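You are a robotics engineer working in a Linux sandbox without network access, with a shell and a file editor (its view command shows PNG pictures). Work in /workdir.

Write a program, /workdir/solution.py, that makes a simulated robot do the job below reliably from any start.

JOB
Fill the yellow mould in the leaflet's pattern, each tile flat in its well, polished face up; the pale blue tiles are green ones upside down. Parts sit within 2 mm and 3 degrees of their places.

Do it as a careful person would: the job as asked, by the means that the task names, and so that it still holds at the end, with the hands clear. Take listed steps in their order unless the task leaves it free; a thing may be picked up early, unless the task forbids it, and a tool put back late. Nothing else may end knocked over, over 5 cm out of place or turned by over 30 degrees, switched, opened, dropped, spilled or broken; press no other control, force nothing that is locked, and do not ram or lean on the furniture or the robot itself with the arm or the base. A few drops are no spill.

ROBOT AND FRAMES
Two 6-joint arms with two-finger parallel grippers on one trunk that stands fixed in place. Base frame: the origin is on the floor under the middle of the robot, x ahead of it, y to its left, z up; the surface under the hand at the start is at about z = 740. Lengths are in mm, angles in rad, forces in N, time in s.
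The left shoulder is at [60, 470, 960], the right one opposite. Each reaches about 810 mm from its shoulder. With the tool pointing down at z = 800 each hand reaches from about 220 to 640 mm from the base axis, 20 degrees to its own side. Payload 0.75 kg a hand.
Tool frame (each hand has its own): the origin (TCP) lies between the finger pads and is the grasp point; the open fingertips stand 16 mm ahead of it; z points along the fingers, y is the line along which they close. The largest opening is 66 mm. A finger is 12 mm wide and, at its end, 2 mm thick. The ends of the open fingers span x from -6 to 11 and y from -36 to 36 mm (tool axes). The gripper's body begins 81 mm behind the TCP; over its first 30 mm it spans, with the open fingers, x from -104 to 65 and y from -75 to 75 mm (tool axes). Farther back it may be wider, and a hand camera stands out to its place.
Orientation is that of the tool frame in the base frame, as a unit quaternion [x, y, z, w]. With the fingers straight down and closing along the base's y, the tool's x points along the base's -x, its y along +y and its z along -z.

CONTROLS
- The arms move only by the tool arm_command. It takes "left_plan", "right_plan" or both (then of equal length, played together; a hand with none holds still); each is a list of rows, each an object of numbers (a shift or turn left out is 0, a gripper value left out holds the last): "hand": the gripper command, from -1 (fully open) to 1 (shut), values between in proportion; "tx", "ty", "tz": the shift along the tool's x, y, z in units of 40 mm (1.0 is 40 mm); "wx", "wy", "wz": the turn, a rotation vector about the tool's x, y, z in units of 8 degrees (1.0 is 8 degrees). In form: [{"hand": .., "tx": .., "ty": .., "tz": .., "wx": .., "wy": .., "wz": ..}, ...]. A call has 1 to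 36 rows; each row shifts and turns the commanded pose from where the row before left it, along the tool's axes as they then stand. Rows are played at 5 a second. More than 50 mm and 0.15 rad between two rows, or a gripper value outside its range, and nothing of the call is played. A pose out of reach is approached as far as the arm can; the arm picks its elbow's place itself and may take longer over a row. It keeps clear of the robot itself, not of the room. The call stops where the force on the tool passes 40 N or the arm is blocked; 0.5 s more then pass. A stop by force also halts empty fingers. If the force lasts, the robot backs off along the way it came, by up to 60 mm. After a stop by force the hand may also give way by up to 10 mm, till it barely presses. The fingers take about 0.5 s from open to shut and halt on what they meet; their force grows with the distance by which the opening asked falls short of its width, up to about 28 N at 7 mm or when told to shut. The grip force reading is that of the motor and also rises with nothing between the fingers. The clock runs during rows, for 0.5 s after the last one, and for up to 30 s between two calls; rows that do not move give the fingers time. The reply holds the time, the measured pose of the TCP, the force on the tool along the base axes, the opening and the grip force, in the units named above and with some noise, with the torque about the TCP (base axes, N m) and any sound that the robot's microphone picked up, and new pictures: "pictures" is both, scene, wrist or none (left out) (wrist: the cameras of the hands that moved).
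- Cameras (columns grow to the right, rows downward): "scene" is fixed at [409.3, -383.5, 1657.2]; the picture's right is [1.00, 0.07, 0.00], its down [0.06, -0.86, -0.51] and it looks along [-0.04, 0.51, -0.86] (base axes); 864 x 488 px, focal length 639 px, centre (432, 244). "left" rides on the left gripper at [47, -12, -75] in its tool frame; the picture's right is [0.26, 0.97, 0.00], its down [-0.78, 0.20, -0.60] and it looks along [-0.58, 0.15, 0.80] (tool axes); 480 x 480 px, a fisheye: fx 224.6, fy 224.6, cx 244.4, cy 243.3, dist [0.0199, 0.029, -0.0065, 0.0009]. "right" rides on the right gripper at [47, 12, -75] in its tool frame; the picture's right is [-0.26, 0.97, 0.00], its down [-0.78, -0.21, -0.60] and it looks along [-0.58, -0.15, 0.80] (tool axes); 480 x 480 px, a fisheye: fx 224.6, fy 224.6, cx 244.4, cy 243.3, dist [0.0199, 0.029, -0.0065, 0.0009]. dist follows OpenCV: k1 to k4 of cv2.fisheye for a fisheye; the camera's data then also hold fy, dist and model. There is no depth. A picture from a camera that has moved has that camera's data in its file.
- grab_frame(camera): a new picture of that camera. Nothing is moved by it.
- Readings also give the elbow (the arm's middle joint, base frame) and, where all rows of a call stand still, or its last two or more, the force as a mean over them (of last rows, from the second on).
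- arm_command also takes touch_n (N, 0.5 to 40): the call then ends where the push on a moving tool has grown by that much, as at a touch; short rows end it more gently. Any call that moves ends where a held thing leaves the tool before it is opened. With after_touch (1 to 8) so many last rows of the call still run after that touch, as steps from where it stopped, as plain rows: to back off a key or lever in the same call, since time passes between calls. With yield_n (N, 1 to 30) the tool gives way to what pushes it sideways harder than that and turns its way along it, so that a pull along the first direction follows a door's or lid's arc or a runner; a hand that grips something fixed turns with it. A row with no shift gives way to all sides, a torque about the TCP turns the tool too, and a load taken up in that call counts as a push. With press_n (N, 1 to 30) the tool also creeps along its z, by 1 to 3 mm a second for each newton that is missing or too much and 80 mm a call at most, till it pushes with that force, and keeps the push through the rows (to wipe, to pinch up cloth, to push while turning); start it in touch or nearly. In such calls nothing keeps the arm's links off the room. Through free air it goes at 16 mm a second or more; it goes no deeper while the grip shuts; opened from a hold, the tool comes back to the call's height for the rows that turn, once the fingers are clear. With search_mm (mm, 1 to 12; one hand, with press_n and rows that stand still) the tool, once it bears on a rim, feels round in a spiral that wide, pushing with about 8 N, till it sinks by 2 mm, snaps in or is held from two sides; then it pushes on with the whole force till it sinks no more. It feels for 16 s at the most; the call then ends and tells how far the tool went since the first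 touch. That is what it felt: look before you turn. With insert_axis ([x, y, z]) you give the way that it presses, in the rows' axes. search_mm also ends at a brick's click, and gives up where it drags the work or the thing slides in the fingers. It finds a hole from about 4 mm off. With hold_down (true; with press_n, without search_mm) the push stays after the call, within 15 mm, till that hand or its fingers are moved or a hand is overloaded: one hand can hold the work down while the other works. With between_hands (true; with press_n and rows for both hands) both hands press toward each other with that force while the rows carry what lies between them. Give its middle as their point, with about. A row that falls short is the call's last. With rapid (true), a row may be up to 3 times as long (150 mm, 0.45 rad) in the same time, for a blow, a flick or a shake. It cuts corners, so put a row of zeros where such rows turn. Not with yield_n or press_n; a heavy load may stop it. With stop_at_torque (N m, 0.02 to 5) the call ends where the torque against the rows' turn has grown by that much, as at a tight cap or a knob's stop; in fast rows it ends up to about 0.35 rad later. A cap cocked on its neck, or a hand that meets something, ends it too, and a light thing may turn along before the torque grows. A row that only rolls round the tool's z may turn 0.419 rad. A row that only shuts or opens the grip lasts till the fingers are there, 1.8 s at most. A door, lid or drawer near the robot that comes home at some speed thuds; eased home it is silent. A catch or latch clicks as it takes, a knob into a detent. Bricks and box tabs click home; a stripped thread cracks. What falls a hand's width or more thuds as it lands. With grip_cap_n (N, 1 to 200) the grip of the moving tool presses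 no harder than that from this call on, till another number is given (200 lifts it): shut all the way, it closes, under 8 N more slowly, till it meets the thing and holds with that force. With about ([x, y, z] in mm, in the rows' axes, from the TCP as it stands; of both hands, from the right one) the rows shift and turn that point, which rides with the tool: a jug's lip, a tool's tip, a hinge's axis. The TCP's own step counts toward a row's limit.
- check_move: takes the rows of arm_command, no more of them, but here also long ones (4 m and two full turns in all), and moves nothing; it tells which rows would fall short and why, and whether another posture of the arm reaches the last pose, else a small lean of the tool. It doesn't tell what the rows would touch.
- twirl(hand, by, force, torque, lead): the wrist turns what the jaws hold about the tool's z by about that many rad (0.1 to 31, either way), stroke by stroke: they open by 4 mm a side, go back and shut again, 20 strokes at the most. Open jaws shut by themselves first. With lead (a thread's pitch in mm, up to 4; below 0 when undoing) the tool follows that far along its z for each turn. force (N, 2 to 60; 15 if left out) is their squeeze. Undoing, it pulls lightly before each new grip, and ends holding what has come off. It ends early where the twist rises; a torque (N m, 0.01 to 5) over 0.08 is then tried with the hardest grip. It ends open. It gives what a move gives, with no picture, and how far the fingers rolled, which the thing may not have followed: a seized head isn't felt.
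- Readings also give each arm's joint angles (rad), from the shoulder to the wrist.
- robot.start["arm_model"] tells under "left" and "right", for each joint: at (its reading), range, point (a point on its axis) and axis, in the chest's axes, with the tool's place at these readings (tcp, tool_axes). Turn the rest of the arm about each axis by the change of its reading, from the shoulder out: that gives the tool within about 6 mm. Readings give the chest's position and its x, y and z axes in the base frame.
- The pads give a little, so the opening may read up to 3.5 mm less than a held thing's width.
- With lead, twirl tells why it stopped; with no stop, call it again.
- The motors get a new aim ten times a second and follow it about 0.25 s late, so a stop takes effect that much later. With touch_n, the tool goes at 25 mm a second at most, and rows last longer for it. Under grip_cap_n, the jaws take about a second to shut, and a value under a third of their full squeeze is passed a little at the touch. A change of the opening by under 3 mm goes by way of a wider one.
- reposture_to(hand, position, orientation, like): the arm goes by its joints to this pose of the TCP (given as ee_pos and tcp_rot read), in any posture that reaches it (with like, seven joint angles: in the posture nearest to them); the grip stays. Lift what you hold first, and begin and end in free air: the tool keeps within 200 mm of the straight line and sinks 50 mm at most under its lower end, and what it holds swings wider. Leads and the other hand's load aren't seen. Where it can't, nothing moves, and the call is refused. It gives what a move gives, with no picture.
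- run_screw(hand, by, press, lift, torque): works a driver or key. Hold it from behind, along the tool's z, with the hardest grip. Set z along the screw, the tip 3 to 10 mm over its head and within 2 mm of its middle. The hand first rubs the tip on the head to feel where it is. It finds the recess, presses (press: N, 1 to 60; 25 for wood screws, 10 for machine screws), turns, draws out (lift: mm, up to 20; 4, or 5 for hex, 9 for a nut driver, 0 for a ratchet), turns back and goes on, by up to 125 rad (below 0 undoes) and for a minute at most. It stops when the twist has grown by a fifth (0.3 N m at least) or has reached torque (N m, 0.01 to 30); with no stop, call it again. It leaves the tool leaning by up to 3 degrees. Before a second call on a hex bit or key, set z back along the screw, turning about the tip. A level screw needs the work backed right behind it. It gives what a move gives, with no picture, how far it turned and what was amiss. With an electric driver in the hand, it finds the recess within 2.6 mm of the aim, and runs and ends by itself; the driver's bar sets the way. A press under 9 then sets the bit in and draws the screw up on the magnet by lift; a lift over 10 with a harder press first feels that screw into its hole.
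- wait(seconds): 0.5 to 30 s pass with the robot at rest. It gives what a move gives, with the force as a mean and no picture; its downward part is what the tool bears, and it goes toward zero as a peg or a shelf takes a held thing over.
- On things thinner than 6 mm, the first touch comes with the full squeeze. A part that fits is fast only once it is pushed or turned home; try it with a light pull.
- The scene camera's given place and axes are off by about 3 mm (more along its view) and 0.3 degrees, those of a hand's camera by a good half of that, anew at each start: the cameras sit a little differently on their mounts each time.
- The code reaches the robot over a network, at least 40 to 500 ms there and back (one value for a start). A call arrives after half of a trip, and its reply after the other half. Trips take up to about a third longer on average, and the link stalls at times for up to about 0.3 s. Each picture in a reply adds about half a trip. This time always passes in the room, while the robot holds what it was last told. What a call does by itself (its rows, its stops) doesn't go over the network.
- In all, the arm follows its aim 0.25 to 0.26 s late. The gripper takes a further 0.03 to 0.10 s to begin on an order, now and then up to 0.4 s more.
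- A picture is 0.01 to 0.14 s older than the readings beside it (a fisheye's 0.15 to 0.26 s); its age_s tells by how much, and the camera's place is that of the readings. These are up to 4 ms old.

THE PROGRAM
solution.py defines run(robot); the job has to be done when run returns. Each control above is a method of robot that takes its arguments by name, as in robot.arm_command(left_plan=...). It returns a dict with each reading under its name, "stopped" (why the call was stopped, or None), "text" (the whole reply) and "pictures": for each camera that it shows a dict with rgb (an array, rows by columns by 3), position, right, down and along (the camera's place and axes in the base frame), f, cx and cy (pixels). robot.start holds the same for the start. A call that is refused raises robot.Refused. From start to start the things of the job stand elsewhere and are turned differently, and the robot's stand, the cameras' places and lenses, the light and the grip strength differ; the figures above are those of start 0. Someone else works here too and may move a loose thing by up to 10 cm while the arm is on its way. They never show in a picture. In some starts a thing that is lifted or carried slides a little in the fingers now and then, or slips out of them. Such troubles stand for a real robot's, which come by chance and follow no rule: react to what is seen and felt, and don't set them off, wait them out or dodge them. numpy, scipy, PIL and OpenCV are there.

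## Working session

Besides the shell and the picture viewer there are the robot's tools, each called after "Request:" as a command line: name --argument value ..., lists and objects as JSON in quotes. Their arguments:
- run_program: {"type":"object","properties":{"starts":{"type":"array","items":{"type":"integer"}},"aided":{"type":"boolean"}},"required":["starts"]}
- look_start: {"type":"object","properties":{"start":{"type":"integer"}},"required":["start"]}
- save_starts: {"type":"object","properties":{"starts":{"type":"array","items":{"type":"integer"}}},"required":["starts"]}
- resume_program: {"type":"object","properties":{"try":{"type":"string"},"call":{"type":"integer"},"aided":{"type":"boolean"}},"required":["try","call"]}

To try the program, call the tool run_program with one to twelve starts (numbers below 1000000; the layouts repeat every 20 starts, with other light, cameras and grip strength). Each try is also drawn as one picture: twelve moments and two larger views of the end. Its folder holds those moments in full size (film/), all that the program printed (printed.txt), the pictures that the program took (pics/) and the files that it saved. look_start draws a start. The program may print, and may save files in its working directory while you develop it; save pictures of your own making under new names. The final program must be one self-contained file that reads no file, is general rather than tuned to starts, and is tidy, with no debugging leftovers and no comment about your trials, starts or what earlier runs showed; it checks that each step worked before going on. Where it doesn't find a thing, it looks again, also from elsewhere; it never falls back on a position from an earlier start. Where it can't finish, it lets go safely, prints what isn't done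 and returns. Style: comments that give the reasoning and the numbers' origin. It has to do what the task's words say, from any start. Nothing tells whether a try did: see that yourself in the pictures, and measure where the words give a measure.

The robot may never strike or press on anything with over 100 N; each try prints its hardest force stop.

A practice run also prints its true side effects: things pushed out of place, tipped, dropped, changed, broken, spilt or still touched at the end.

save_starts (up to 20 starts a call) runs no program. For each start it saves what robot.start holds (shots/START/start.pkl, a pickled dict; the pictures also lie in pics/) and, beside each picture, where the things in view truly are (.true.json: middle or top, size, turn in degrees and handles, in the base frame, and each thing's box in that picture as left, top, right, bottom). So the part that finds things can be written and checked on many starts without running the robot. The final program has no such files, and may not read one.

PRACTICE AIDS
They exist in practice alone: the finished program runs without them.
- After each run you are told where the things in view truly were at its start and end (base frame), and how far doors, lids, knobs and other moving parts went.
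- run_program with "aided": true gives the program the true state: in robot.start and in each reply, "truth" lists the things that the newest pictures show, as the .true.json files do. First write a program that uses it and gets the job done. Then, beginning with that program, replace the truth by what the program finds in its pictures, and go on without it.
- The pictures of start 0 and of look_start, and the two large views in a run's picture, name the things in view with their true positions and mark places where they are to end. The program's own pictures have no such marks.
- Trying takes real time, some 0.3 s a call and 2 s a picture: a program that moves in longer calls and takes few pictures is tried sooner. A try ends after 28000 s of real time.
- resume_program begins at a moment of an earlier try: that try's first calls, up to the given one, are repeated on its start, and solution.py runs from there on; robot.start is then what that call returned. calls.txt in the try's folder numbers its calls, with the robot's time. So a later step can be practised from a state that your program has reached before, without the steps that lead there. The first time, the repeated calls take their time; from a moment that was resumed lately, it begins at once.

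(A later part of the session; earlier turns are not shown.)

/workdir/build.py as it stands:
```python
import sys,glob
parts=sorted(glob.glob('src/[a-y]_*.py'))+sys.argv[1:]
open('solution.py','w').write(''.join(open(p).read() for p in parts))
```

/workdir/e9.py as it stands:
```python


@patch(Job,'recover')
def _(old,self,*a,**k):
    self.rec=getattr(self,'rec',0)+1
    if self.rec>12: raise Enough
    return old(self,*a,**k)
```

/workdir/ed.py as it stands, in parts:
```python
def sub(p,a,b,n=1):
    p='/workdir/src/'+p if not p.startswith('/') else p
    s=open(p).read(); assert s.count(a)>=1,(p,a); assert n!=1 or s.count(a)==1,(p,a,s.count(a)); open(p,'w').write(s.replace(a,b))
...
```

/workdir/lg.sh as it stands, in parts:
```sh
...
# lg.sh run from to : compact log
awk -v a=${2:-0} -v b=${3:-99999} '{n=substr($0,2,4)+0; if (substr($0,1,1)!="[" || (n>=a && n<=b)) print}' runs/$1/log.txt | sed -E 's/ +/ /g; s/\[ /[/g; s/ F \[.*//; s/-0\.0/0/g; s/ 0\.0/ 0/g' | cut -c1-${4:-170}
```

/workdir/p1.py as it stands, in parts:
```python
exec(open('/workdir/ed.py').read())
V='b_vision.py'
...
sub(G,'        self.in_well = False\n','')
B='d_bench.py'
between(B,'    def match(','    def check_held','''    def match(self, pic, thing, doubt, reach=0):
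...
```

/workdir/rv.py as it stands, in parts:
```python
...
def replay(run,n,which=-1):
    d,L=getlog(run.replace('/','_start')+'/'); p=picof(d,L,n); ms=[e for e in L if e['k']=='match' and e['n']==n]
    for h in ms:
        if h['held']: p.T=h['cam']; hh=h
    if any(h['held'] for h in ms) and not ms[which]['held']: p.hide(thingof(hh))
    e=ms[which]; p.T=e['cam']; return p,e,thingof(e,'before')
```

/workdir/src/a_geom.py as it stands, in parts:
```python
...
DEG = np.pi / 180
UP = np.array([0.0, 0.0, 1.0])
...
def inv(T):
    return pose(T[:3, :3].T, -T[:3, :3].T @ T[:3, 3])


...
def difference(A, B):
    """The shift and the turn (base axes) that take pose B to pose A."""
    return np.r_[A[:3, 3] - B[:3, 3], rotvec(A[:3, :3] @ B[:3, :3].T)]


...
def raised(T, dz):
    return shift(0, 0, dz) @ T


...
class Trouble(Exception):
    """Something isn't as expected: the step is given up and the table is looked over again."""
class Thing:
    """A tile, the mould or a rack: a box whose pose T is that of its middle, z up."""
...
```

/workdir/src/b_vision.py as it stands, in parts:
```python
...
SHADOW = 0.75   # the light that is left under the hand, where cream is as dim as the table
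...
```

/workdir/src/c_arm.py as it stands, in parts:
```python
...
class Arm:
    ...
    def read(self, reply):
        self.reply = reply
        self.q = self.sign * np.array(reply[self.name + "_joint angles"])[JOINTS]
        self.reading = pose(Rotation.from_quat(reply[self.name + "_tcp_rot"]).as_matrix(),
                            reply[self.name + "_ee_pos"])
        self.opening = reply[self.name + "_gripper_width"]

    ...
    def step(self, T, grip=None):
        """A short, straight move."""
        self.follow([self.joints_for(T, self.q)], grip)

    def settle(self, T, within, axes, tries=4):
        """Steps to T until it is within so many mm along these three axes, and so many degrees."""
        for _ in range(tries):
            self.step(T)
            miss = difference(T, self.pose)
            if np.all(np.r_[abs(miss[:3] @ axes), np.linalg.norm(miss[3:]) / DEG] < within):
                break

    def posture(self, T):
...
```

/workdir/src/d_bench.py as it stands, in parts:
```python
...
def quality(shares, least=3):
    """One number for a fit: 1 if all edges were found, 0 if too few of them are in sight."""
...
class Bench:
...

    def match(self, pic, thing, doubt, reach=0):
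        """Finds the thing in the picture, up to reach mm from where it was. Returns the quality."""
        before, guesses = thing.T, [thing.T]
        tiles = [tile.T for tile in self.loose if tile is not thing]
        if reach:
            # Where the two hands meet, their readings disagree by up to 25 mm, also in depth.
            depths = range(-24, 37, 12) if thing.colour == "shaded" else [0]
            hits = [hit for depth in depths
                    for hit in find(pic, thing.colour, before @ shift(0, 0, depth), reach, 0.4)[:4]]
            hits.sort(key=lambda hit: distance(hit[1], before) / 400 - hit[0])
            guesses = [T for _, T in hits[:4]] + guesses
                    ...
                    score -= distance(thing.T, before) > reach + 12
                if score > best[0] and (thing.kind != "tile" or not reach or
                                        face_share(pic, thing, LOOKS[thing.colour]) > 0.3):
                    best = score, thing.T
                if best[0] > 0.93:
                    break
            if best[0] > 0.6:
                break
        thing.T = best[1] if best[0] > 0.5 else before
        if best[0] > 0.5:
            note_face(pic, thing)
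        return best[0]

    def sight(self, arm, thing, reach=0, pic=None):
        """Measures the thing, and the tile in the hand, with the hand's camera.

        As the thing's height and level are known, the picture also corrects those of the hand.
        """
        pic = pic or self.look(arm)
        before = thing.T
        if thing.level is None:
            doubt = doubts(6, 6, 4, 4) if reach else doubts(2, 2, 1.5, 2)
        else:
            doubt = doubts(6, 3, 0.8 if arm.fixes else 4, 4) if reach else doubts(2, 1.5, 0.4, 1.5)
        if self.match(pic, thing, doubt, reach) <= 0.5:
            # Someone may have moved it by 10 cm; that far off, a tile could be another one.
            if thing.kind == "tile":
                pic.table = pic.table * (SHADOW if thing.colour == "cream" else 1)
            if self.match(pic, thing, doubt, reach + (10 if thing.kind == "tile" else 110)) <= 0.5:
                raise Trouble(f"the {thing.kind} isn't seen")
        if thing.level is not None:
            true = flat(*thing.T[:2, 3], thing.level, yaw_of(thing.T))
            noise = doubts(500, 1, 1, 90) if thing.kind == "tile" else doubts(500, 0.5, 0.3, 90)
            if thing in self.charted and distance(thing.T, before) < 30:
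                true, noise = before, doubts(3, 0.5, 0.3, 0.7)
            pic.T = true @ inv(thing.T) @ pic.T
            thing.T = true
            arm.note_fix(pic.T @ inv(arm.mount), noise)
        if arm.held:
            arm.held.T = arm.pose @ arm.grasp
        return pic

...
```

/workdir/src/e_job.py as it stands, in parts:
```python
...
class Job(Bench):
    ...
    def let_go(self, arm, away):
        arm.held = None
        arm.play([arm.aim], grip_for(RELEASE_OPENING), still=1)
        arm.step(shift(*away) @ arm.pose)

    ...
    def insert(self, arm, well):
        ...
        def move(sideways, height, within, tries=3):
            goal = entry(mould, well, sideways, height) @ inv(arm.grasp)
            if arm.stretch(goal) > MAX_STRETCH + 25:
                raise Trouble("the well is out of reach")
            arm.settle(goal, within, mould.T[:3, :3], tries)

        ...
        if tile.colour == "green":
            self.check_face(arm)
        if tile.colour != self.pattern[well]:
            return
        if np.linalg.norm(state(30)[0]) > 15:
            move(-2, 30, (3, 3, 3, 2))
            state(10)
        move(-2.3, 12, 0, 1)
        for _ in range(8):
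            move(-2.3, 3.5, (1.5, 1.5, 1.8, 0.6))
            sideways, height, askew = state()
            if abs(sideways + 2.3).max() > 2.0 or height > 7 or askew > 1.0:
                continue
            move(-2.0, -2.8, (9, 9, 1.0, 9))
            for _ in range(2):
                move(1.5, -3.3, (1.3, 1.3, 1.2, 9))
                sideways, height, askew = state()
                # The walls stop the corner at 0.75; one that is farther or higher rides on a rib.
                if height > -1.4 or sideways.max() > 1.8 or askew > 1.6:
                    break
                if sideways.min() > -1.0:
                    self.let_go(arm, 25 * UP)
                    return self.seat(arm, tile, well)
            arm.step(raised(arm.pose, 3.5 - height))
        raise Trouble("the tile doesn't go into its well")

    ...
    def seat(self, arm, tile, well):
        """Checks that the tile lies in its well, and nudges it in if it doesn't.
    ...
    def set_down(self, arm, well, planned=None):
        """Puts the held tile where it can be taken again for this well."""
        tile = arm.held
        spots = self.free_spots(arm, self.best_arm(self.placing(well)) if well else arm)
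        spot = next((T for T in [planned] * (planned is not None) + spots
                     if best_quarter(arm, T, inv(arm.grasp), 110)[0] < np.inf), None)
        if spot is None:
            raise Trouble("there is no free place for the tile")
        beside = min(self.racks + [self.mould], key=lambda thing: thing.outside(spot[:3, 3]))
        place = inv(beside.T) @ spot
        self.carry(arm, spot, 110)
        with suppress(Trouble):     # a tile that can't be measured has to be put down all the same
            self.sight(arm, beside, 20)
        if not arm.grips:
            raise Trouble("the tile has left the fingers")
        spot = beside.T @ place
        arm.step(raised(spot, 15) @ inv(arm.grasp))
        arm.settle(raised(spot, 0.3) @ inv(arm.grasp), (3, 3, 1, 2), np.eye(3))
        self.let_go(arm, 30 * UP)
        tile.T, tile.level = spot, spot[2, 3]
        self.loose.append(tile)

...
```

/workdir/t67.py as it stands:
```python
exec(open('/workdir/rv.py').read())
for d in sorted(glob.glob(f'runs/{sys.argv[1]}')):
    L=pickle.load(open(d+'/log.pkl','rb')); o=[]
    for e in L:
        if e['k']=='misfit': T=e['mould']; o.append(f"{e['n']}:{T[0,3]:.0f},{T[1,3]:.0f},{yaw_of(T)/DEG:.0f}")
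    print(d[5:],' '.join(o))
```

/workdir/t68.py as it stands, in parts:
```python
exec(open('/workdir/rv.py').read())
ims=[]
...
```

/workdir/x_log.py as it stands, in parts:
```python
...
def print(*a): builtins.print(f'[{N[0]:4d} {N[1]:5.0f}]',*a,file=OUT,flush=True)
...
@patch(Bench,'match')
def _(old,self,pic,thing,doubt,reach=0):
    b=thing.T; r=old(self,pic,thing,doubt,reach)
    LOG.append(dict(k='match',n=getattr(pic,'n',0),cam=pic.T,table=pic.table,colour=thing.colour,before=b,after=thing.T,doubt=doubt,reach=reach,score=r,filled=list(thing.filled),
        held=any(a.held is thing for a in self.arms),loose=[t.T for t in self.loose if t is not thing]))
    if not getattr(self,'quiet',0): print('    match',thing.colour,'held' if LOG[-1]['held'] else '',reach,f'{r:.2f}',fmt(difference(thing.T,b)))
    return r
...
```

View /workdir/v/a.png

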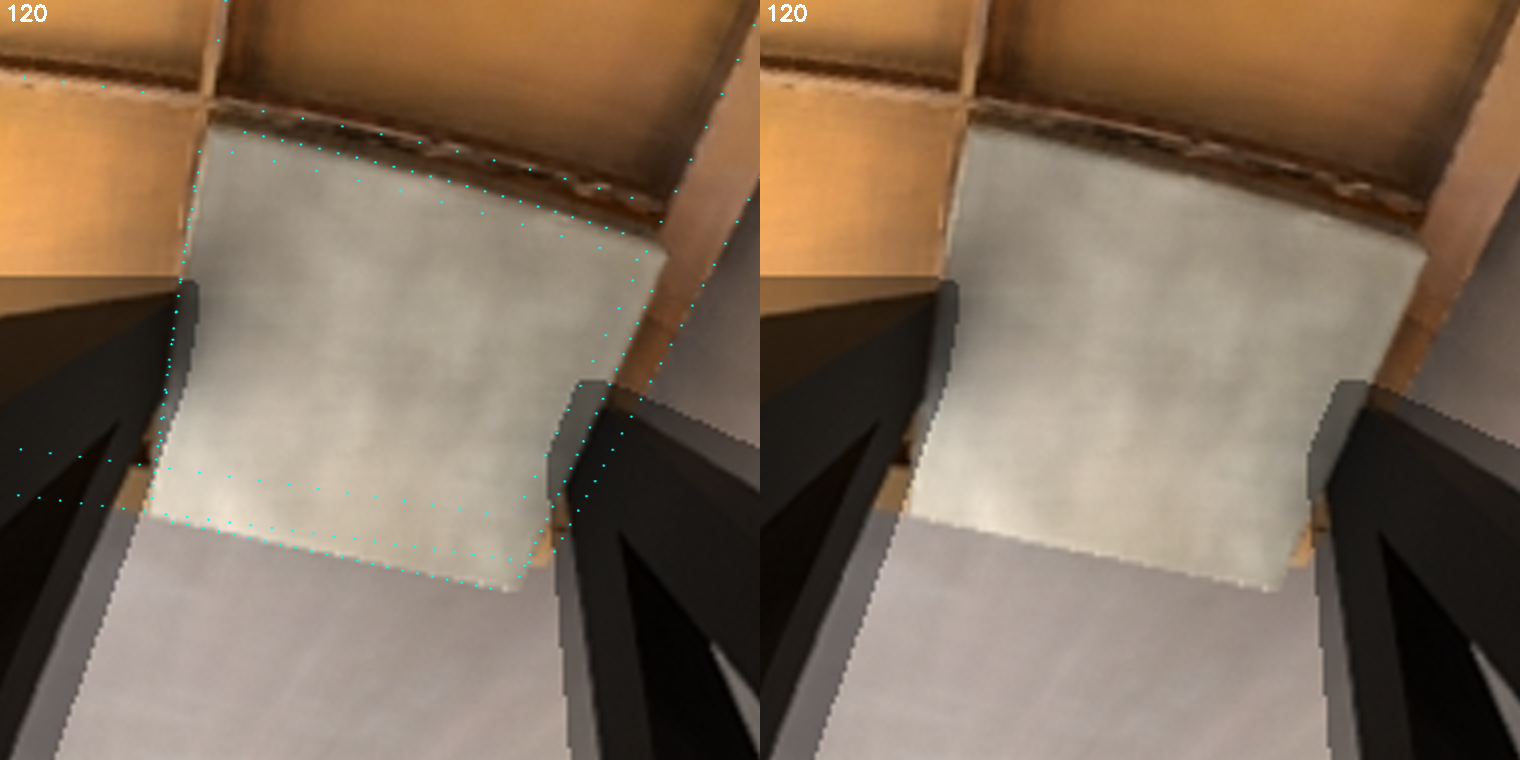

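```bash
cd /workdir && cp -r src src_017 && cat > /tmp/e.py <<'EOF'
exec(open('/workdir/ed.py').read())
sub('c_arm.py','''            self.step(T)
            miss = difference(T, self.pose)
            if np.all(np.r_[abs(miss[:3] @ axes), np.linalg.norm(miss[3:]) / DEG] < within):
                break
''','''            before = self.pose
            self.step(T)
            miss, went = difference(T, self.pose), difference(self.pose, before)
            if np.all(np.r_[abs(miss[:3] @ axes), np.linalg.norm(miss[3:]) / DEG] < within):
                break
            if np.linalg.norm(miss[:3]) > 5 and np.linalg.norm(went[:3]) < 1:
                raise Trouble("something is in the hand's way")
''')
sub('e_job.py','''        arm.settle(raised(spot, 0.3) @ inv(arm.grasp), (3, 3, 1, 2), np.eye(3))
''','''        with suppress(Trouble):     # it may touch down early
            arm.settle(raised(spot, 0.3) @ inv(arm.grasp), (3, 3, 1, 2), np.eye(3))
''')
sub('d_bench.py','''    def match(self, pic, thing, doubt, reach=0):
        """Finds the thing in the picture, up to reach mm from where it was. Returns the quality."""
''','''    def match(self, pic, thing, doubt, reach=0, enough=0.5):
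        """Finds the thing in the picture, up to reach mm from where it was. Returns the quality.

        The thing stays where it was unless that is more than enough.
        """
''')
sub('d_bench.py','''        thing.T = best[1] if best[0] > 0.5 else before
        if best[0] > 0.5:
''','''        thing.T = best[1] if best[0] > enough else before
        if best[0] > enough:
''')
sub('d_bench.py','''            # Someone may have moved it by 10 cm; that far off, a tile could be another one.
            if thing.kind == "tile":
                pic.table = pic.table * (SHADOW if thing.colour == "cream" else 1)
            if self.match(pic, thing, doubt, reach + (10 if thing.kind == "tile" else 110)) <= 0.5:
                raise Trouble(f"the {thing.kind} isn't seen")
''','''            if thing.colour == "cream":
                pic.table = pic.table * SHADOW
            # Someone may have moved it by 10 cm; that far off, a tile could be another one.
            # Just where it was expected, three of four edges will do.
            if (self.match(pic, thing, doubt, reach + (10 if thing.kind == "tile" else 110)) <= 0.5
                    and self.match(pic, thing, doubt, 4, enough=0.33) <= 0.33):
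                raise Trouble(f"the {thing.kind} isn't seen")
''')
sub('e_job.py','''        for _ in range(8):
            move(-2.3, 3.5,''','''        pushes = 0
        for _ in range(8):
            move(-2.3, 3.5,''')
sub('e_job.py','''                if sideways.min() > -1.0:
                    self.let_go(arm, 25 * UP)
                    return self.seat(arm, tile, well)
''','''                # A gap that outlasts pushes is the picture's error: the mould merely slides along.
                if sideways.min() > -1.0 - 0.7 * pushes:
                    self.let_go(arm, 25 * UP)
                    return self.seat(arm, tile, well)
                pushes += 1
''')
EOF
python3 /tmp/e.py && python3 - <<'EOF'
s=open('/workdir/x_log.py').read()
s=s.replace("def _(old,self,pic,thing,doubt,reach=0):\n    b=thing.T; r=old(self,pic,thing,doubt,reach)","def _(old,self,pic,thing,doubt,reach=0,**k):\n    b=thing.T; r=old(self,pic,thing,doubt,reach,**k)")
open('/workdir/x_log.py','w').write(s)
EOF
cat > t69.py <<'EOF'
exec(open('/workdir/rv.py').read())
class B(Bench):
    def __init__(s): s.loose=[]
for a in sys.argv[1:]:
    r,n=a.split(':'); p,e,t=replay(r,int(n),-2); b=B(); b.loose=[Thing('red',T) for T in e['loose']]
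    s=b.match(p,t,e['doubt'],4,enough=.33); d=difference(t.T,e['before']); print(a,e['colour'],s,d[:3],d[3:]/DEG)
EOF
OMP_NUM_THREADS=1 python3 t69.py 017/11:133 017/11:222 017/11:231 017/17:69 017/11:237; python3 build.py x_log.py e9.py; python3 -c "import solution"; rm -f log.txt
```

```text
017/11:133 blue 0.4034090909090909 [ 2.67  0.78 -0.52] [-0.01 -0.53 -0.04]
017/11:222 mould 0.4590804597701149 [-0.04  0.61 -0.53] [-0.08  0.15  0.08]
017/11:231 mould 0.4655459770114942 [ 0.29 -0.03 -0.09] [-0.1   0.18  0.16]
017/17:69 mould 0.41374680306905376 [-0.35  0.46  0.18] [0.01 0.03 0.24]
017/11:237 rack 0 [0. 0. 0.] [0. 0. 0.]
```

Request:
run_program --starts '[23,24,25,26,28,29,30,32,34,35,36,39]'

```text
start 23: the program ran to its end; ended at 1077 s after 581 calls; force stops 0; side effects: none; picture: runs/018_start23/film.png
truly, at the start (base frame, mm): sample mould middle [547.0, 121.0, 744.0], turned 44.0 degrees; red mosaic tile middle [659.0, 352.0, 760.0], turned -92.0 degrees; green mosaic tile middle [420.0, 360.0, 760.0], turned -90.0 degrees; green mosaic tile middle [543.0, -143.0, 760.0], turned -85.0 degrees; cream mosaic tile middle [583.0, 443.0, 760.0], turned -95.0 degrees; green mosaic tile middle [423.0, 448.0, 760.0], turned -97.0 degrees; red mosaic tile middle [623.0, -137.0, 760.0], turned -80.0 degrees; green mosaic tile middle [579.0, 355.0, 760.0], turned -91.0 degrees; green mosaic tile middle [394.0, -249.0, 760.0], turned -83.0 degrees; cream mosaic tile middle [464.0, -151.0, 760.0], turned -82.0 degrees; red mosaic tile middle [500.0, 358.0, 760.0], turned -89.0 degrees; green mosaic tile middle [473.0, -239.0, 760.0], turned -86.0 degrees; cream mosaic tile middle [663.0, 439.0, 760.0], turned -93.0 degrees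; green mosaic tile middle [384.0, -162.0, 760.0], turned -82.0 degrees; green mosaic tile middle [553.0, -231.0, 760.0], turned -83.0 degrees; red mosaic tile middle [632.0, -222.0, 760.0], turned -87.0 degrees
truly, at the end (base frame, mm): sample mould middle [463.0, 140.0, 744.0], turned 42.0 degrees; red mosaic tile middle [461.0, 104.0, 747.0], turned -138.0 degrees; green mosaic tile middle [504.0, 210.0, 747.0], turned -139.0 degrees; green mosaic tile middle [538.0, 172.0, 747.0], turned 131.0 degrees; cream mosaic tile middle [355.0, 147.0, 747.0], turned -138.0 degrees; green mosaic tile middle [390.0, 108.0, 747.0], turned -138.0 degrees; red mosaic tile middle [466.0, 176.0, 747.0], turned 42.0 degrees; cream mosaic tile middle [427.0, 142.0, 747.0], turned -138.0 degrees; green mosaic tile middle [533.0, 100.0, 747.0], turned -138.0 degrees; green mosaic tile middle [432.0, 214.0, 747.0], turned 132.0 degrees; cream mosaic tile middle [500.0, 138.0, 747.0], turned -48.0 degrees; red mosaic tile middle [470.0, 248.0, 747.0], turned -138.0 degrees; green mosaic tile middle [423.0, 70.0, 747.0], turned 132.0 degrees; cream mosaic tile middle [571.0, 134.0, 747.0], turned -138.0 degrees; green mosaic tile middle [393.0, 180.0, 747.0], turned 132.0 degrees; green mosaic tile middle [495.0, 66.0, 747.0], turned -48.0 degrees

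start 24: the program ran to its end; ended at 1118 s after 596 calls; force stops 0; side effects: none; picture: runs/018_start24/film.png
truly, at the start (base frame, mm): sample mould middle [428.0, 104.0, 744.0], turned 86.0 degrees; red mosaic tile middle [540.0, 331.0, 760.0], turned -99.0 degrees; green mosaic tile middle [303.0, 369.0, 760.0], turned -98.0 degrees; green mosaic tile middle [412.0, -112.0, 760.0], turned -87.0 degrees; cream mosaic tile middle [476.0, 430.0, 760.0], turned -102.0 degrees; green mosaic tile middle [318.0, 456.0, 760.0], turned -104.0 degrees; red mosaic tile middle [492.0, -109.0, 760.0], turned -82.0 degrees; cream mosaic tile middle [397.0, 442.0, 760.0], turned -98.0 degrees; green mosaic tile middle [461.0, 343.0, 760.0], turned -98.0 degrees; green mosaic tile middle [258.0, -212.0, 760.0], turned -85.0 degrees; cream mosaic tile middle [332.0, -117.0, 760.0], turned -84.0 degrees; red mosaic tile middle [382.0, 356.0, 760.0], turned -96.0 degrees; green mosaic tile middle [338.0, -205.0, 760.0], turned -88.0 degrees; cream mosaic tile middle [555.0, 417.0, 760.0], turned -100.0 degrees; green mosaic tile middle [252.0, -125.0, 760.0], turned -84.0 degrees; green mosaic tile middle [418.0, -200.0, 760.0], turned -85.0 degrees
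truly, at the end (base frame, mm): sample mould middle [415.0, 119.0, 744.0], turned 87.0 degrees; red mosaic tile middle [496.0, 191.0, 747.0], turned -93.0 degrees; green mosaic tile middle [340.0, 149.0, 747.0], turned 177.0 degrees; green mosaic tile middle [445.0, 194.0, 747.0], turned 177.0 degrees; cream mosaic tile middle [439.0, 92.0, 747.0], turned 177.0 degrees; green mosaic tile middle [489.0, 89.0, 747.0], turned 177.0 degrees; red mosaic tile middle [442.0, 143.0, 747.0], turned -3.0 degrees; cream mosaic tile middle [343.0, 200.0, 747.0], turned -93.0 degrees; green mosaic tile middle [337.0, 98.0, 747.0], turned 176.0 degrees; green mosaic tile middle [394.0, 197.0, 747.0], turned -93.0 degrees; cream mosaic tile middle [486.0, 38.0, 747.0], turned -3.0 degrees; red mosaic tile middle [388.0, 95.0, 747.0], turned 177.0 degrees; green mosaic tile middle [386.0, 44.0, 747.0], turned 176.0 degrees; cream mosaic tile middle [391.0, 146.0, 747.0], turned -94.0 degrees; green mosaic tile middle [493.0, 140.0, 747.0], turned 176.0 degrees; green mosaic tile middle [436.0, 41.0, 747.0], turned -2.0 degrees

start 25: the program ran to its end; ended at 1070 s after 563 calls; force stops 0; side effects: none; picture: runs/018_start25/film.png
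truly, at the start (base frame, mm): sample mould middle [522.0, -9.0, 744.0], turned 93.0 degrees; red mosaic tile middle [650.0, 284.0, 760.0], turned -76.0 degrees; green mosaic tile middle [417.0, 227.0, 760.0], turned -75.0 degrees; green mosaic tile middle [499.0, -193.0, 760.0], turned -88.0 degrees; cream mosaic tile middle [553.0, 350.0, 760.0], turned -79.0 degrees; green mosaic tile middle [397.0, 313.0, 760.0], turned -82.0 degrees; red mosaic tile middle [579.0, -191.0, 760.0], turned -83.0 degrees; cream mosaic tile middle [475.0, 331.0, 760.0], turned -76.0 degrees; green mosaic tile middle [573.0, 265.0, 760.0], turned -75.0 degrees; green mosaic tile middle [344.0, -290.0, 760.0], turned -86.0 degrees; cream mosaic tile middle [419.0, -197.0, 760.0], turned -85.0 degrees; red mosaic tile middle [495.0, 246.0, 760.0], turned -73.0 degrees; green mosaic tile middle [424.0, -285.0, 760.0], turned -89.0 degrees; cream mosaic tile middle [631.0, 369.0, 760.0], turned -77.0 degrees; green mosaic tile middle [339.0, -203.0, 760.0], turned -85.0 degrees; green mosaic tile middle [504.0, -281.0, 760.0], turned -86.0 degrees
truly, at the end (base frame, mm): sample mould middle [300.0, -63.0, 744.0], turned 99.0 degrees; red mosaic tile middle [280.0, -93.0, 747.0], turned 9.0 degrees; green mosaic tile middle [221.0, -50.0, 747.0], turned 9.0 degrees; green mosaic tile middle [263.0, 8.0, 747.0], turned -171.0 degrees; cream mosaic tile middle [271.0, -42.0, 747.0], turned -81.0 degrees; green mosaic tile middle [229.0, -101.0, 747.0], turned 9.0 degrees; red mosaic tile middle [237.0, -151.0, 747.0], turned 99.0 degrees; cream mosaic tile middle [212.0, 0.0, 747.0], turned -81.0 degrees; green mosaic tile middle [372.0, -26.0, 747.0], turned -171.0 degrees; green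 mosaic tile middle [380.0, -76.0, 747.0], turned 99.0 degrees; cream mosaic tile middle [388.0, -126.0, 747.0], turned -81.0 degrees; red mosaic tile middle [364.0, 24.0, 747.0], turned -81.0 degrees; green mosaic tile middle [338.0, -134.0, 747.0], turned 10.0 degrees; cream mosaic tile middle [330.0, -84.0, 747.0], turned -171.0 degrees; green mosaic tile middle [313.0, 16.0, 747.0], turned 99.0 degrees; green mosaic tile middle [287.0, -143.0, 747.0], turned 9.0 degrees

start 26: the program ran to its end; ended at 1145 s after 669 calls; force stops 0; side effects: none; picture: runs/018_start26/film.png
truly, at the start (base frame, mm): sample mould middle [540.0, 97.0, 744.0], turned -104.0 degrees; red mosaic tile middle [643.0, 338.0, 760.0], turned -97.0 degrees; green mosaic tile middle [405.0, 367.0, 760.0], turned -95.0 degrees; green mosaic tile middle [563.0, -136.0, 760.0], turned -81.0 degrees; cream mosaic tile middle [575.0, 435.0, 760.0], turned -100.0 degrees; green mosaic tile middle [417.0, 455.0, 760.0], turned -102.0 degrees; red mosaic tile middle [642.0, -125.0, 760.0], turned -76.0 degrees; cream mosaic tile middle [496.0, 444.0, 760.0], turned -96.0 degrees; green mosaic tile middle [564.0, 348.0, 760.0], turned -96.0 degrees; green mosaic tile middle [420.0, -251.0, 760.0], turned -80.0 degrees; cream mosaic tile middle [484.0, -149.0, 760.0], turned -78.0 degrees; red mosaic tile middle [484.0, 358.0, 760.0], turned -94.0 degrees; green mosaic tile middle [499.0, -236.0, 760.0], turned -82.0 degrees; cream mosaic tile middle [655.0, 425.0, 760.0], turned -98.0 degrees; green mosaic tile middle [405.0, -164.0, 760.0], turned -78.0 degrees; green mosaic tile middle [577.0, -223.0, 760.0], turned -79.0 degrees
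truly, at the end (base frame, mm): sample mould middle [469.0, 214.0, 744.0], turned -99.0 degrees; red mosaic tile middle [558.0, 277.0, 747.0], turned -99.0 degrees; green mosaic tile middle [432.0, 142.0, 747.0], turned -99.0 degrees; green mosaic tile middle [541.0, 176.0, 747.0], turned 81.0 degrees; cream mosaic tile middle [448.0, 243.0, 747.0], turned -99.0 degrees; green mosaic tile middle [549.0, 227.0, 747.0], turned -99.0 degrees; red mosaic tile middle [382.0, 150.0, 747.0], turned -9.0 degrees; cream mosaic tile middle [406.0, 301.0, 747.0], turned -99.0 degrees; green mosaic tile middle [390.0, 201.0, 747.0], turned -99.0 degrees; green mosaic tile middle [507.0, 285.0, 747.0], turned 171.0 degrees; cream mosaic tile middle [490.0, 184.0, 747.0], turned -9.0 degrees; red mosaic tile middle [498.0, 235.0, 747.0], turned -99.0 degrees; green mosaic tile middle [398.0, 251.0, 747.0], turned -9.0 degrees; cream mosaic tile middle [533.0, 126.0, 747.0], turned -99.0 degrees; green mosaic tile middle [456.0, 293.0, 747.0], turned 171.0 degrees; green mosaic tile middle [482.0, 134.0, 747.0], turned -9.0 degrees

start 28: the program ran to its end; ended at 864 s after 474 calls; force stops 0; side effects: none; picture: runs/018_start28/film.png
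truly, at the start (base frame, mm): sample mould middle [400.0, 115.0, 744.0], turned 164.0 degrees; red mosaic tile middle [500.0, 412.0, 760.0], turned -89.0 degrees; green mosaic tile middle [260.0, 409.0, 760.0], turned -88.0 degrees; green mosaic tile middle [470.0, -103.0, 760.0], turned -97.0 degrees; cream mosaic tile middle [420.0, 499.0, 760.0], turned -92.0 degrees; green mosaic tile middle [260.0, 498.0, 760.0], turned -95.0 degrees; red mosaic tile middle [550.0, -115.0, 760.0], turned -93.0 degrees; cream mosaic tile middle [340.0, 497.0, 760.0], turned -89.0 degrees; green mosaic tile middle [420.0, 411.0, 760.0], turned -88.0 degrees; green mosaic tile middle [301.0, -174.0, 760.0], turned -96.0 degrees; cream mosaic tile middle [391.0, -94.0, 760.0], turned -95.0 degrees; red mosaic tile middle [340.0, 410.0, 760.0], turned -86.0 degrees; green mosaic tile middle [381.0, -181.0, 760.0], turned -98.0 degrees; cream mosaic tile middle [500.0, 499.0, 760.0], turned -90.0 degrees; green mosaic tile middle [311.0, -87.0, 760.0], turned -94.0 degrees; green mosaic tile middle [460.0, -190.0, 760.0], turned -96.0 degrees
truly, at the end (base frame, mm): sample mould middle [390.0, 129.0, 744.0], turned 164.0 degrees; red mosaic tile middle [485.0, 182.0, 747.0], turned -106.0 degrees; green mosaic tile middle [394.0, 49.0, 747.0], turned -106.0 degrees; green mosaic tile middle [456.0, 84.0, 747.0], turned -106.0 degrees; cream mosaic tile middle [337.0, 224.0, 747.0], turned -106.0 degrees; green mosaic tile middle [436.0, 195.0, 747.0], turned -105.0 degrees; red mosaic tile middle [296.0, 77.0, 747.0], turned -16.0 degrees; cream mosaic tile middle [373.0, 161.0, 747.0], turned -106.0 degrees; green mosaic tile middle [386.0, 210.0, 747.0], turned -106.0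 degrees; green mosaic tile middle [310.0, 126.0, 747.0], turned -106.0 degrees; cream mosaic tile middle [442.0, 34.0, 747.0], turned 74.0 degrees; red mosaic tile middle [422.0, 147.0, 747.0], turned -106.0 degrees; green mosaic tile middle [323.0, 175.0, 747.0], turned 164.0 degrees; cream mosaic tile middle [408.0, 97.0, 747.0], turned -106.0 degrees; green mosaic tile middle [470.0, 132.0, 747.0], turned -106.0 degrees; green mosaic tile middle [345.0, 62.0, 747.0], turned -16.0 degrees

start 29: the program ran to its end; ended at 1171 s after 658 calls; force stops 0; side effects: ms tile33 is still touched; picture: runs/018_start29/film.png
truly, at the start (base frame, mm): sample mould middle [400.0, 109.0, 744.0], turned -173.0 degrees; red mosaic tile middle [526.0, 316.0, 760.0], turned -102.0 degrees; green mosaic tile middle [291.0, 365.0, 760.0], turned -100.0 degrees; green mosaic tile middle [420.0, -95.0, 760.0], turned -85.0 degrees; cream mosaic tile middle [466.0, 418.0, 760.0], turned -105.0 degrees; green mosaic tile middle [310.0, 452.0, 760.0], turned -107.0 degrees; red mosaic tile middle [500.0, -90.0, 760.0], turned -80.0 degrees; cream mosaic tile middle [388.0, 434.0, 760.0], turned -101.0 degrees; green mosaic tile middle [447.0, 332.0, 760.0], turned -101.0 degrees; green mosaic tile middle [270.0, -201.0, 760.0], turned -83.0 degrees; cream mosaic tile middle [340.0, -104.0, 760.0], turned -82.0 degrees; red mosaic tile middle [369.0, 349.0, 760.0], turned -99.0 degrees; green mosaic tile middle [350.0, -191.0, 760.0], turned -86.0 degrees; cream mosaic tile middle [545.0, 401.0, 760.0], turned -103.0 degrees; green mosaic tile middle [261.0, -114.0, 760.0], turned -82.0 degrees; green mosaic tile middle [429.0, -183.0, 760.0], turned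 -83.0 degrees
truly, at the end (base frame, mm): sample mould middle [378.0, 117.0, 744.0], turned -171.0 degrees; red mosaic tile middle [442.0, 203.0, 747.0], turned -82.0 degrees; green mosaic tile middle [415.0, 45.0, 747.0], turned -171.0 degrees; green mosaic tile middle [457.0, 102.0, 747.0], turned 99.0 degrees; cream mosaic tile middle [468.0, 419.0, 760.0], turned -103.0 degrees; green mosaic tile middle [341.0, 188.0, 747.0], turned -171.0 degrees; red mosaic tile middle [357.0, 88.0, 747.0], turned -171.0 degrees; cream mosaic tile middle [349.0, 138.0, 747.0], turned -172.0 degrees; green mosaic tile middle [392.0, 196.0, 747.0], turned -172.0 degrees; green mosaic tile middle [271.0, -195.0, 760.0], turned -86.0 degrees; cream mosaic tile middle [407.0, 95.0, 747.0], turned -81.0 degrees; red mosaic tile middle [400.0, 146.0, 747.0], turned -171.0 degrees; green mosaic tile middle [365.0, 37.0, 747.0], turned 9.0 degrees; cream mosaic tile middle [465.0, 52.0, 747.0], turned -81.0 degrees; green mosaic tile middle [450.0, 153.0, 747.0], turned 98.0 degrees; green mosaic tile middle [429.0, -183.0, 760.0], turned -83.0 degrees

start 30: the program ran to its end; ended at 780 s after 442 calls; force stops 0; side effects: none; picture: runs/018_start30/film.png
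truly, at the start (base frame, mm): sample mould middle [456.0, 95.0, 744.0], turned -52.0 degrees; red mosaic tile middle [664.0, 332.0, 760.0], turned -88.0 degrees; green mosaic tile middle [424.0, 324.0, 760.0], turned -87.0 degrees; green mosaic tile middle [566.0, -150.0, 760.0], turned -87.0 degrees; cream mosaic tile middle [582.0, 417.0, 760.0], turned -91.0 degrees; green mosaic tile middle [422.0, 412.0, 760.0], turned -93.0 degrees; red mosaic tile middle [646.0, -148.0, 760.0], turned -83.0 degrees; cream mosaic tile middle [502.0, 413.0, 760.0], turned -87.0 degrees; green mosaic tile middle [584.0, 329.0, 760.0], turned -87.0 degrees; green mosaic tile middle [411.0, -248.0, 760.0], turned -86.0 degrees; cream mosaic tile middle [486.0, -154.0, 760.0], turned -85.0 degrees; red mosaic tile middle [504.0, 327.0, 760.0], turned -85.0 degrees; green mosaic tile middle [491.0, -242.0, 760.0], turned -88.0 degrees; cream mosaic tile middle [662.0, 419.0, 760.0], turned -89.0 degrees; green mosaic tile middle [406.0, -161.0, 760.0], turned -84.0 degrees; green mosaic tile middle [571.0, -238.0, 760.0], turned -86.0 degrees
truly, at the end (base frame, mm): sample mould middle [429.0, 101.0, 744.0], turned -54.0 degrees; red mosaic tile middle [446.0, 208.0, 747.0], turned 37.0 degrees; green mosaic tile middle [475.0, 167.0, 747.0], turned -144.0 degrees; green mosaic tile middle [363.0, 148.0, 747.0], turned 126.0 degrees; cream mosaic tile middle [393.0, 107.0, 747.0], turned -144.0 degrees; green mosaic tile middle [454.0, 25.0, 747.0], turned 127.0 degrees; red mosaic tile middle [423.0, 66.0, 747.0], turned -54.0 degrees; cream mosaic tile middle [465.0, 96.0, 747.0], turned -144.0 degrees; green mosaic tile middle [404.0, 178.0, 747.0], turned -144.0 degrees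; green mosaic tile middle [505.0, 126.0, 747.0], turned 126.0 degrees; cream mosaic tile middle [322.0, 118.0, 747.0], turned -54.0 degrees; red mosaic tile middle [434.0, 137.0, 747.0], turned -144.0 degrees; green mosaic tile middle [352.0, 77.0, 747.0], turned -54.0 degrees; cream mosaic tile middle [535.0, 84.0, 747.0], turned -144.0 degrees; green mosaic tile middle [495.0, 55.0, 747.0], turned 126.0 degrees; green mosaic tile middle [382.0, 36.0, 747.0], turned -54.0 degrees

start 32: the program ran to its end; ended at 1020 s after 566 calls; force stops 0; side effects: none; picture: runs/018_start32/film.png
truly, at the start (base frame, mm): sample mould middle [427.0, 233.0, 744.0], turned 3.0 degrees; red mosaic tile middle [548.0, 419.0, 760.0], turned -98.0 degrees; green mosaic tile middle [310.0, 452.0, 760.0], turned -97.0 degrees; green mosaic tile middle [468.0, -34.0, 760.0], turned -88.0 degrees; cream mosaic tile middle [482.0, 517.0, 760.0], turned -101.0 degrees; green mosaic tile middle [323.0, 540.0, 760.0], turned -104.0 degrees; red mosaic tile middle [548.0, -34.0, 760.0], turned -84.0 degrees; cream mosaic tile middle [402.0, 527.0, 760.0], turned -97.0 degrees; green mosaic tile middle [468.0, 430.0, 760.0], turned -97.0 degrees; green mosaic tile middle [311.0, -130.0, 760.0], turned -87.0 degrees; cream mosaic tile middle [388.0, -37.0, 760.0], turned -86.0 degrees; red mosaic tile middle [389.0, 441.0, 760.0], turned -95.0 degrees; green mosaic tile middle [391.0, -125.0, 760.0], turned -89.0 degrees; cream mosaic tile middle [561.0, 505.0, 760.0], turned -99.0 degrees; green mosaic tile middle [308.0, -43.0, 760.0], turned -85.0 degrees; green mosaic tile middle [471.0, -122.0, 760.0], turned -87.0 degrees
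truly, at the end (base frame, mm): sample mould middle [410.0, 249.0, 744.0], turned 2.0 degrees; red mosaic tile middle [484.0, 327.0, 747.0], turned -88.0 degrees; green mosaic tile middle [434.0, 325.0, 747.0], turned -88.0 degrees; green mosaic tile middle [334.0, 221.0, 747.0], turned 2.0 degrees; cream mosaic tile middle [384.0, 273.0, 747.0], turned -88.0 degrees; green mosaic tile middle [486.0, 276.0, 747.0], turned -88.0 degrees; red mosaic tile middle [335.0, 170.0, 747.0], turned 92.0 degrees; cream mosaic tile middle [437.0, 224.0, 747.0], turned -88.0 degrees; green mosaic tile middle [387.0, 171.0, 747.0], turned -88.0 degrees; green mosaic tile middle [438.0, 173.0, 747.0], turned -88.0 degrees; cream mosaic tile middle [489.0, 174.0, 747.0], turned 2.0 degrees; red mosaic tile middle [435.0, 275.0, 747.0], turned -88.0 degrees; green mosaic tile middle [382.0, 325.0, 747.0], turned 92.0 degrees; cream mosaic tile middle [331.0, 323.0, 747.0], turned -88.0 degrees; green mosaic tile middle [488.0, 225.0, 747.0], turned -88.0 degrees; green mosaic tile middle [333.0, 272.0, 747.0], turned 92.0 degrees

start 34: the program ran to its end; ended at 1100 s after 537 calls; force stops 0; side effects: none; picture: runs/018_start34/film.png
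truly, at the start (base frame, mm): sample mould middle [400.0, 224.0, 744.0], turned 178.0 degrees; red mosaic tile middle [478.0, 425.0, 760.0], turned -88.0 degrees; green mosaic tile middle [238.0, 419.0, 760.0], turned -87.0 degrees; green mosaic tile middle [445.0, -32.0, 760.0], turned -100.0 degrees; cream mosaic tile middle [397.0, 511.0, 760.0], turned -91.0 degrees; green mosaic tile middle [237.0, 508.0, 760.0], turned -94.0 degrees; red mosaic tile middle [524.0, -47.0, 760.0], turned -95.0 degrees; cream mosaic tile middle [317.0, 508.0, 760.0], turned -88.0 degrees; green mosaic tile middle [398.0, 423.0, 760.0], turned -88.0 degrees; green mosaic tile middle [273.0, -95.0, 760.0], turned -98.0 degrees; cream mosaic tile middle [366.0, -19.0, 760.0], turned -97.0 degrees; red mosaic tile middle [318.0, 422.0, 760.0], turned -86.0 degrees; green mosaic tile middle [352.0, -106.0, 760.0], turned -101.0 degrees; cream mosaic tile middle [477.0, 512.0, 760.0], turned -90.0 degrees; green mosaic tile middle [287.0, -9.0, 760.0], turned -97.0 degrees; green mosaic tile middle [431.0, -119.0, 760.0], turned -98.0 degrees
truly, at the end (base frame, mm): sample mould middle [385.0, 238.0, 744.0], turned 176.0 degrees; red mosaic tile middle [413.0, 262.0, 747.0], turned -94.0 degrees; green mosaic tile middle [355.0, 163.0, 747.0], turned 176.0 degrees; green mosaic tile middle [463.0, 258.0, 747.0], turned -94.0 degrees; cream mosaic tile middle [314.0, 319.0, 747.0], turned -94.0 degrees; green mosaic tile middle [406.0, 160.0, 747.0], turned -94.0 degrees; red mosaic tile middle [358.0, 214.0, 747.0], turned -4.0 degrees; cream mosaic tile middle [409.0, 211.0, 747.0], turned -94.0 degrees; green mosaic tile middle [460.0, 207.0, 747.0], turned -94.0 degrees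; green mosaic tile middle [365.0, 316.0, 747.0], turned -94.0 degrees; cream mosaic tile middle [362.0, 265.0, 747.0], turned -4.0 degrees; red mosaic tile middle [467.0, 309.0, 747.0], turned -94.0 degrees; green mosaic tile middle [307.0, 218.0, 747.0], turned 176.0 degrees; cream mosaic tile middle [456.0, 156.0, 747.0], turned -94.0 degrees; green mosaic tile middle [416.0, 312.0, 747.0], turned -94.0 degrees; green mosaic tile middle [310.0, 268.0, 747.0], turned -4.0 degrees

start 35: the program ran to its end; ended at 958 s after 518 calls; force stops 0; side effects: none; picture: runs/018_start35/film.png
truly, at the start (base frame, mm): sample mould middle [407.0, 19.0, 744.0], turned -86.0 degrees; red mosaic tile middle [513.0, 352.0, 760.0], turned -64.0 degrees; green mosaic tile middle [297.0, 248.0, 760.0], turned -63.0 degrees; green mosaic tile middle [429.0, -175.0, 760.0], turned -82.0 degrees; cream mosaic tile middle [404.0, 397.0, 760.0], turned -67.0 degrees; green mosaic tile middle [259.0, 329.0, 760.0], turned -70.0 degrees; red mosaic tile middle [508.0, -165.0, 760.0], turned -77.0 degrees; cream mosaic tile middle [332.0, 362.0, 760.0], turned -64.0 degrees; green mosaic tile middle [441.0, 317.0, 760.0], turned -63.0 degrees; green mosaic tile middle [284.0, -288.0, 760.0], turned -80.0 degrees; cream mosaic tile middle [349.0, -187.0, 760.0], turned -79.0 degrees; red mosaic tile middle [369.0, 283.0, 760.0], turned -62.0 degrees; green mosaic tile middle [363.0, -274.0, 760.0], turned -83.0 degrees; cream mosaic tile middle [476.0, 431.0, 760.0], turned -66.0 degrees; green mosaic tile middle [271.0, -202.0, 760.0], turned -79.0 degrees; green mosaic tile middle [442.0, -262.0, 760.0], turned -80.0 degrees
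truly, at the end (base frame, mm): sample mould middle [394.0, 28.0, 744.0], turned -86.0 degrees; red mosaic tile middle [417.0, 56.0, 747.0], turned -176.0 degrees; green mosaic tile middle [414.0, 106.0, 747.0], turned -86.0 degrees; green mosaic tile middle [316.0, 48.0, 747.0], turned 94.0 degrees; cream mosaic tile middle [313.0, 99.0, 747.0], turned -176.0 degrees; green mosaic tile middle [320.0, -3.0, 747.0], turned -86.0 degrees; red mosaic tile middle [323.0, -53.0, 747.0], turned 4.0 degrees; cream mosaic tile middle [422.0, 5.0, 747.0], turned -86.0 degrees; green mosaic tile middle [363.0, 103.0, 747.0], turned -86.0 degrees; green mosaic tile middle [469.0, 59.0, 747.0], turned 94.0 degrees; cream mosaic tile middle [476.0, -42.0, 747.0], turned -176.0 degrees; red mosaic tile middle [465.0, 110.0, 747.0], turned -86.0 degrees; green mosaic tile middle [425.0, -46.0, 747.0], turned -86.0 degrees; cream mosaic tile middle [367.0, 52.0, 747.0], turned -176.0 degrees; green mosaic tile middle [472.0, 9.0, 747.0], turned 94.0 degrees; green mosaic tile middle [374.0, -50.0, 747.0], turned 5.0 degrees

start 36: the program ran to its end; ended at 985 s after 552 calls; force stops 0; side effects: none; picture: runs/018_start36/film.png
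truly, at the start (base frame, mm): sample mould middle [422.0, 198.0, 744.0], turned -98.0 degrees; red mosaic tile middle [542.0, 393.0, 760.0], turned -88.0 degrees; green mosaic tile middle [302.0, 386.0, 760.0], turned -87.0 degrees; green mosaic tile middle [507.0, -71.0, 760.0], turned -104.0 degrees; cream mosaic tile middle [461.0, 479.0, 760.0], turned -91.0 degrees; green mosaic tile middle [301.0, 475.0, 760.0], turned -94.0 degrees; red mosaic tile middle [584.0, -92.0, 760.0], turned -99.0 degrees; cream mosaic tile middle [381.0, 475.0, 760.0], turned -88.0 degrees; green mosaic tile middle [462.0, 391.0, 760.0], turned -87.0 degrees; green mosaic tile middle [331.0, -122.0, 760.0], turned -102.0 degrees; cream mosaic tile middle [429.0, -53.0, 760.0], turned -101.0 degrees; red mosaic tile middle [382.0, 389.0, 760.0], turned -85.0 degrees; green mosaic tile middle [409.0, -139.0, 760.0], turned -105.0 degrees; cream mosaic tile middle [541.0, 480.0, 760.0], turned -89.0 degrees; green mosaic tile middle [351.0, -37.0, 760.0], turned -101.0 degrees; green mosaic tile middle [487.0, -157.0, 760.0], turned -102.0 degrees
truly, at the end (base frame, mm): sample mould middle [413.0, 208.0, 744.0], turned -98.0 degrees; red mosaic tile middle [442.0, 229.0, 747.0], turned -98.0 degrees; green mosaic tile middle [333.0, 194.0, 747.0], turned -98.0 degrees; green mosaic tile middle [449.0, 280.0, 747.0], turned -98.0 degrees; cream mosaic tile middle [478.0, 121.0, 747.0], turned -98.0 degrees; green mosaic tile middle [485.0, 172.0, 747.0], turned -98.0 degrees; red mosaic tile middle [326.0, 143.0, 747.0], turned 82.0 degrees; cream mosaic tile middle [391.0, 236.0, 747.0], turned -98.0 degrees; green mosaic tile middle [377.0, 135.0, 747.0], turned -98.0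 degrees; green mosaic tile middle [492.0, 222.0, 747.0], turned -98.0 degrees; cream mosaic tile middle [348.0, 294.0, 747.0], turned -8.0 degrees; red mosaic tile middle [499.0, 272.0, 747.0], turned -98.0 degrees; green mosaic tile middle [427.0, 128.0, 747.0], turned -98.0 degrees; cream mosaic tile middle [435.0, 179.0, 747.0], turned -98.0 degrees; green mosaic tile middle [398.0, 287.0, 747.0], turned -98.0 degrees; green mosaic tile middle [341.0, 244.0, 747.0], turned 82.0 degrees

start 39: the program ran to its end; ended at 1033 s after 546 calls; force stops 0; side effects: none; picture: runs/018_start39/film.png
truly, at the start (base frame, mm): sample mould middle [431.0, 146.0, 744.0], turned -84.0 degrees; red mosaic tile middle [546.0, 377.0, 760.0], turned -84.0 degrees; green mosaic tile middle [308.0, 353.0, 760.0], turned -83.0 degrees; green mosaic tile middle [442.0, -47.0, 760.0], turned -89.0 degrees; cream mosaic tile middle [459.0, 456.0, 760.0], turned -87.0 degrees; green mosaic tile middle [300.0, 442.0, 760.0], turned -90.0 degrees; red mosaic tile middle [522.0, -46.0, 760.0], turned -84.0 degrees; cream mosaic tile middle [380.0, 448.0, 760.0], turned -84.0 degrees; green mosaic tile middle [467.0, 369.0, 760.0], turned -83.0 degrees; green mosaic tile middle [285.0, -142.0, 760.0], turned -87.0 degrees; cream mosaic tile middle [362.0, -49.0, 760.0], turned -86.0 degrees; red mosaic tile middle [387.0, 361.0, 760.0], turned -81.0 degrees; green mosaic tile middle [365.0, -137.0, 760.0], turned -90.0 degrees; cream mosaic tile middle [539.0, 464.0, 760.0], turned -86.0 degrees; green mosaic tile middle [282.0, -54.0, 760.0], turned -86.0 degrees; green mosaic tile middle [445.0, -134.0, 760.0], turned -87.0 degrees
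truly, at the end (base frame, mm): sample mould middle [411.0, 157.0, 744.0], turned -86.0 degrees; red mosaic tile middle [482.0, 239.0, 747.0], turned -86.0 degrees; green mosaic tile middle [431.0, 235.0, 747.0], turned -86.0 degrees; green mosaic tile middle [337.0, 126.0, 747.0], turned 94.0 degrees; cream mosaic tile middle [384.0, 181.0, 747.0], turned -176.0 degrees; green mosaic tile middle [333.0, 177.0, 747.0], turned -176.0 degrees; red mosaic tile middle [341.0, 75.0, 747.0], turned 4.0 degrees; cream mosaic tile middle [493.0, 87.0, 747.0], turned -176.0 degrees; green mosaic tile middle [443.0, 83.0, 747.0], turned -176.0 degrees; green mosaic tile middle [490.0, 138.0, 747.0], turned -176.0 degrees; cream mosaic tile middle [329.0, 228.0, 747.0], turned 94.0 degrees; red mosaic tile middle [435.0, 185.0, 747.0], turned -176.0 degrees; green mosaic tile middle [380.0, 232.0, 747.0], turned -86.0 degrees; cream mosaic tile middle [439.0, 134.0, 747.0], turned -176.0 degrees; green mosaic tile middle [486.0, 189.0, 747.0], turned -86.0 degrees; green mosaic tile middle [391.0, 79.0, 747.0], turned -86.0 degrees
```

```bash
cd /workdir; for s in 23 24 25 26 28 29 30 32 34 35 36 39; do echo "== $s"; cat runs/018_start$s/printed.txt | head -5; grep -E "trouble|Not done|may not|drawn|straddle|Error" runs/018_start$s/log.txt | sed -E 's/stopped in row [0-9]+ //; s/; the commanded.*//' | cut -c1-130; done; python3 t67.py '018_start25'
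```

```text
== 23
[  13    30]   straddle
[  31    58]   drawn [-60.5  20.8   0.0] [ 0.0  0.0 -0.1]
[  48    91] trouble: the tile in the fingers isn't seen
[  49    93] trouble: (left hand): the held thing left the tool
== 24
[  59   100]   straddle
[  74   124]   straddle
[ 217   434] trouble: (left hand): the held thing left the tool
[ 445   869]   straddle
[ 457   887]   straddle
== 25
[  12    24]   straddle
[  35    62] trouble: the fingers don't get to the well
[ 207   422] trouble: the tile has slid up between the fingers
[ 314   621] trouble: something is in the hand's way
[ 355   693]   straddle
[ 365   714]   straddle
== 26
[  34    75]   straddle
[  55   107]   drawn [-59.9  78.6   0.0] [ 0.0  0.0 -0.2]
[ 135   238]   straddle
[ 153   258]   straddle
[ 385   684]   straddle
[ 399   703]   straddle
== 28
== 29
[  71   127] trouble: (left hand): the held thing left the tool
[  90   174] trouble: (left hand): the held thing left the tool
[ 143   276] trouble: (right hand): the held thing left the tool
[ 334   603] trouble: something is in the hand's way
[ 358   636]   straddle
[ 376   666]   straddle
[ 418   732] trouble: something is in the hand's way
[ 430   753] trouble: something is in the hand's way
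[ 478   855] trouble: (left hand): the held thing left the tool
[ 552   986] trouble: something is in the hand's way
[ 562  1002] trouble: something is in the hand's way
[ 605  1078] trouble: something is in the hand's way
[ 618  1098] trouble: something is in the hand's way
[ 658  1171] trouble: something is in the hand's way
== 30
== 32
[ 352   649]   straddle
[ 366   668]   straddle
[ 425   778]   straddle
[ 437   796]   straddle
== 34
[ 393   821]   straddle
[ 405   841]   straddle
[ 435   901] trouble: the tile has slid up between the fingers
== 35
[ 306   587]   straddle
[ 335   630]   straddle
== 36
[ 309   550] trouble: the tile has slid up between the fingers
== 39
[ 262   514] trouble: the tile has slid up between the fingers
[ 303   588]   straddle
[ 316   614]   straddle
[ 391   757] trouble: the tile has slid up between the fingers
018_start25 68:318,-75,8 105:314,-77,8 127:312,-72,9 152:310,-68,10 173:310,-66,10 198:309,-65,9 241:303,-64,10 275:304,-63,10 300:301,-64,10 355:304,-62,10 381:302,-63,10 406:305,-63,10 440:305,-63,10 461:301,-65,10 511:305,-62,10 534:305,-62,10 557:304,-63,10
```

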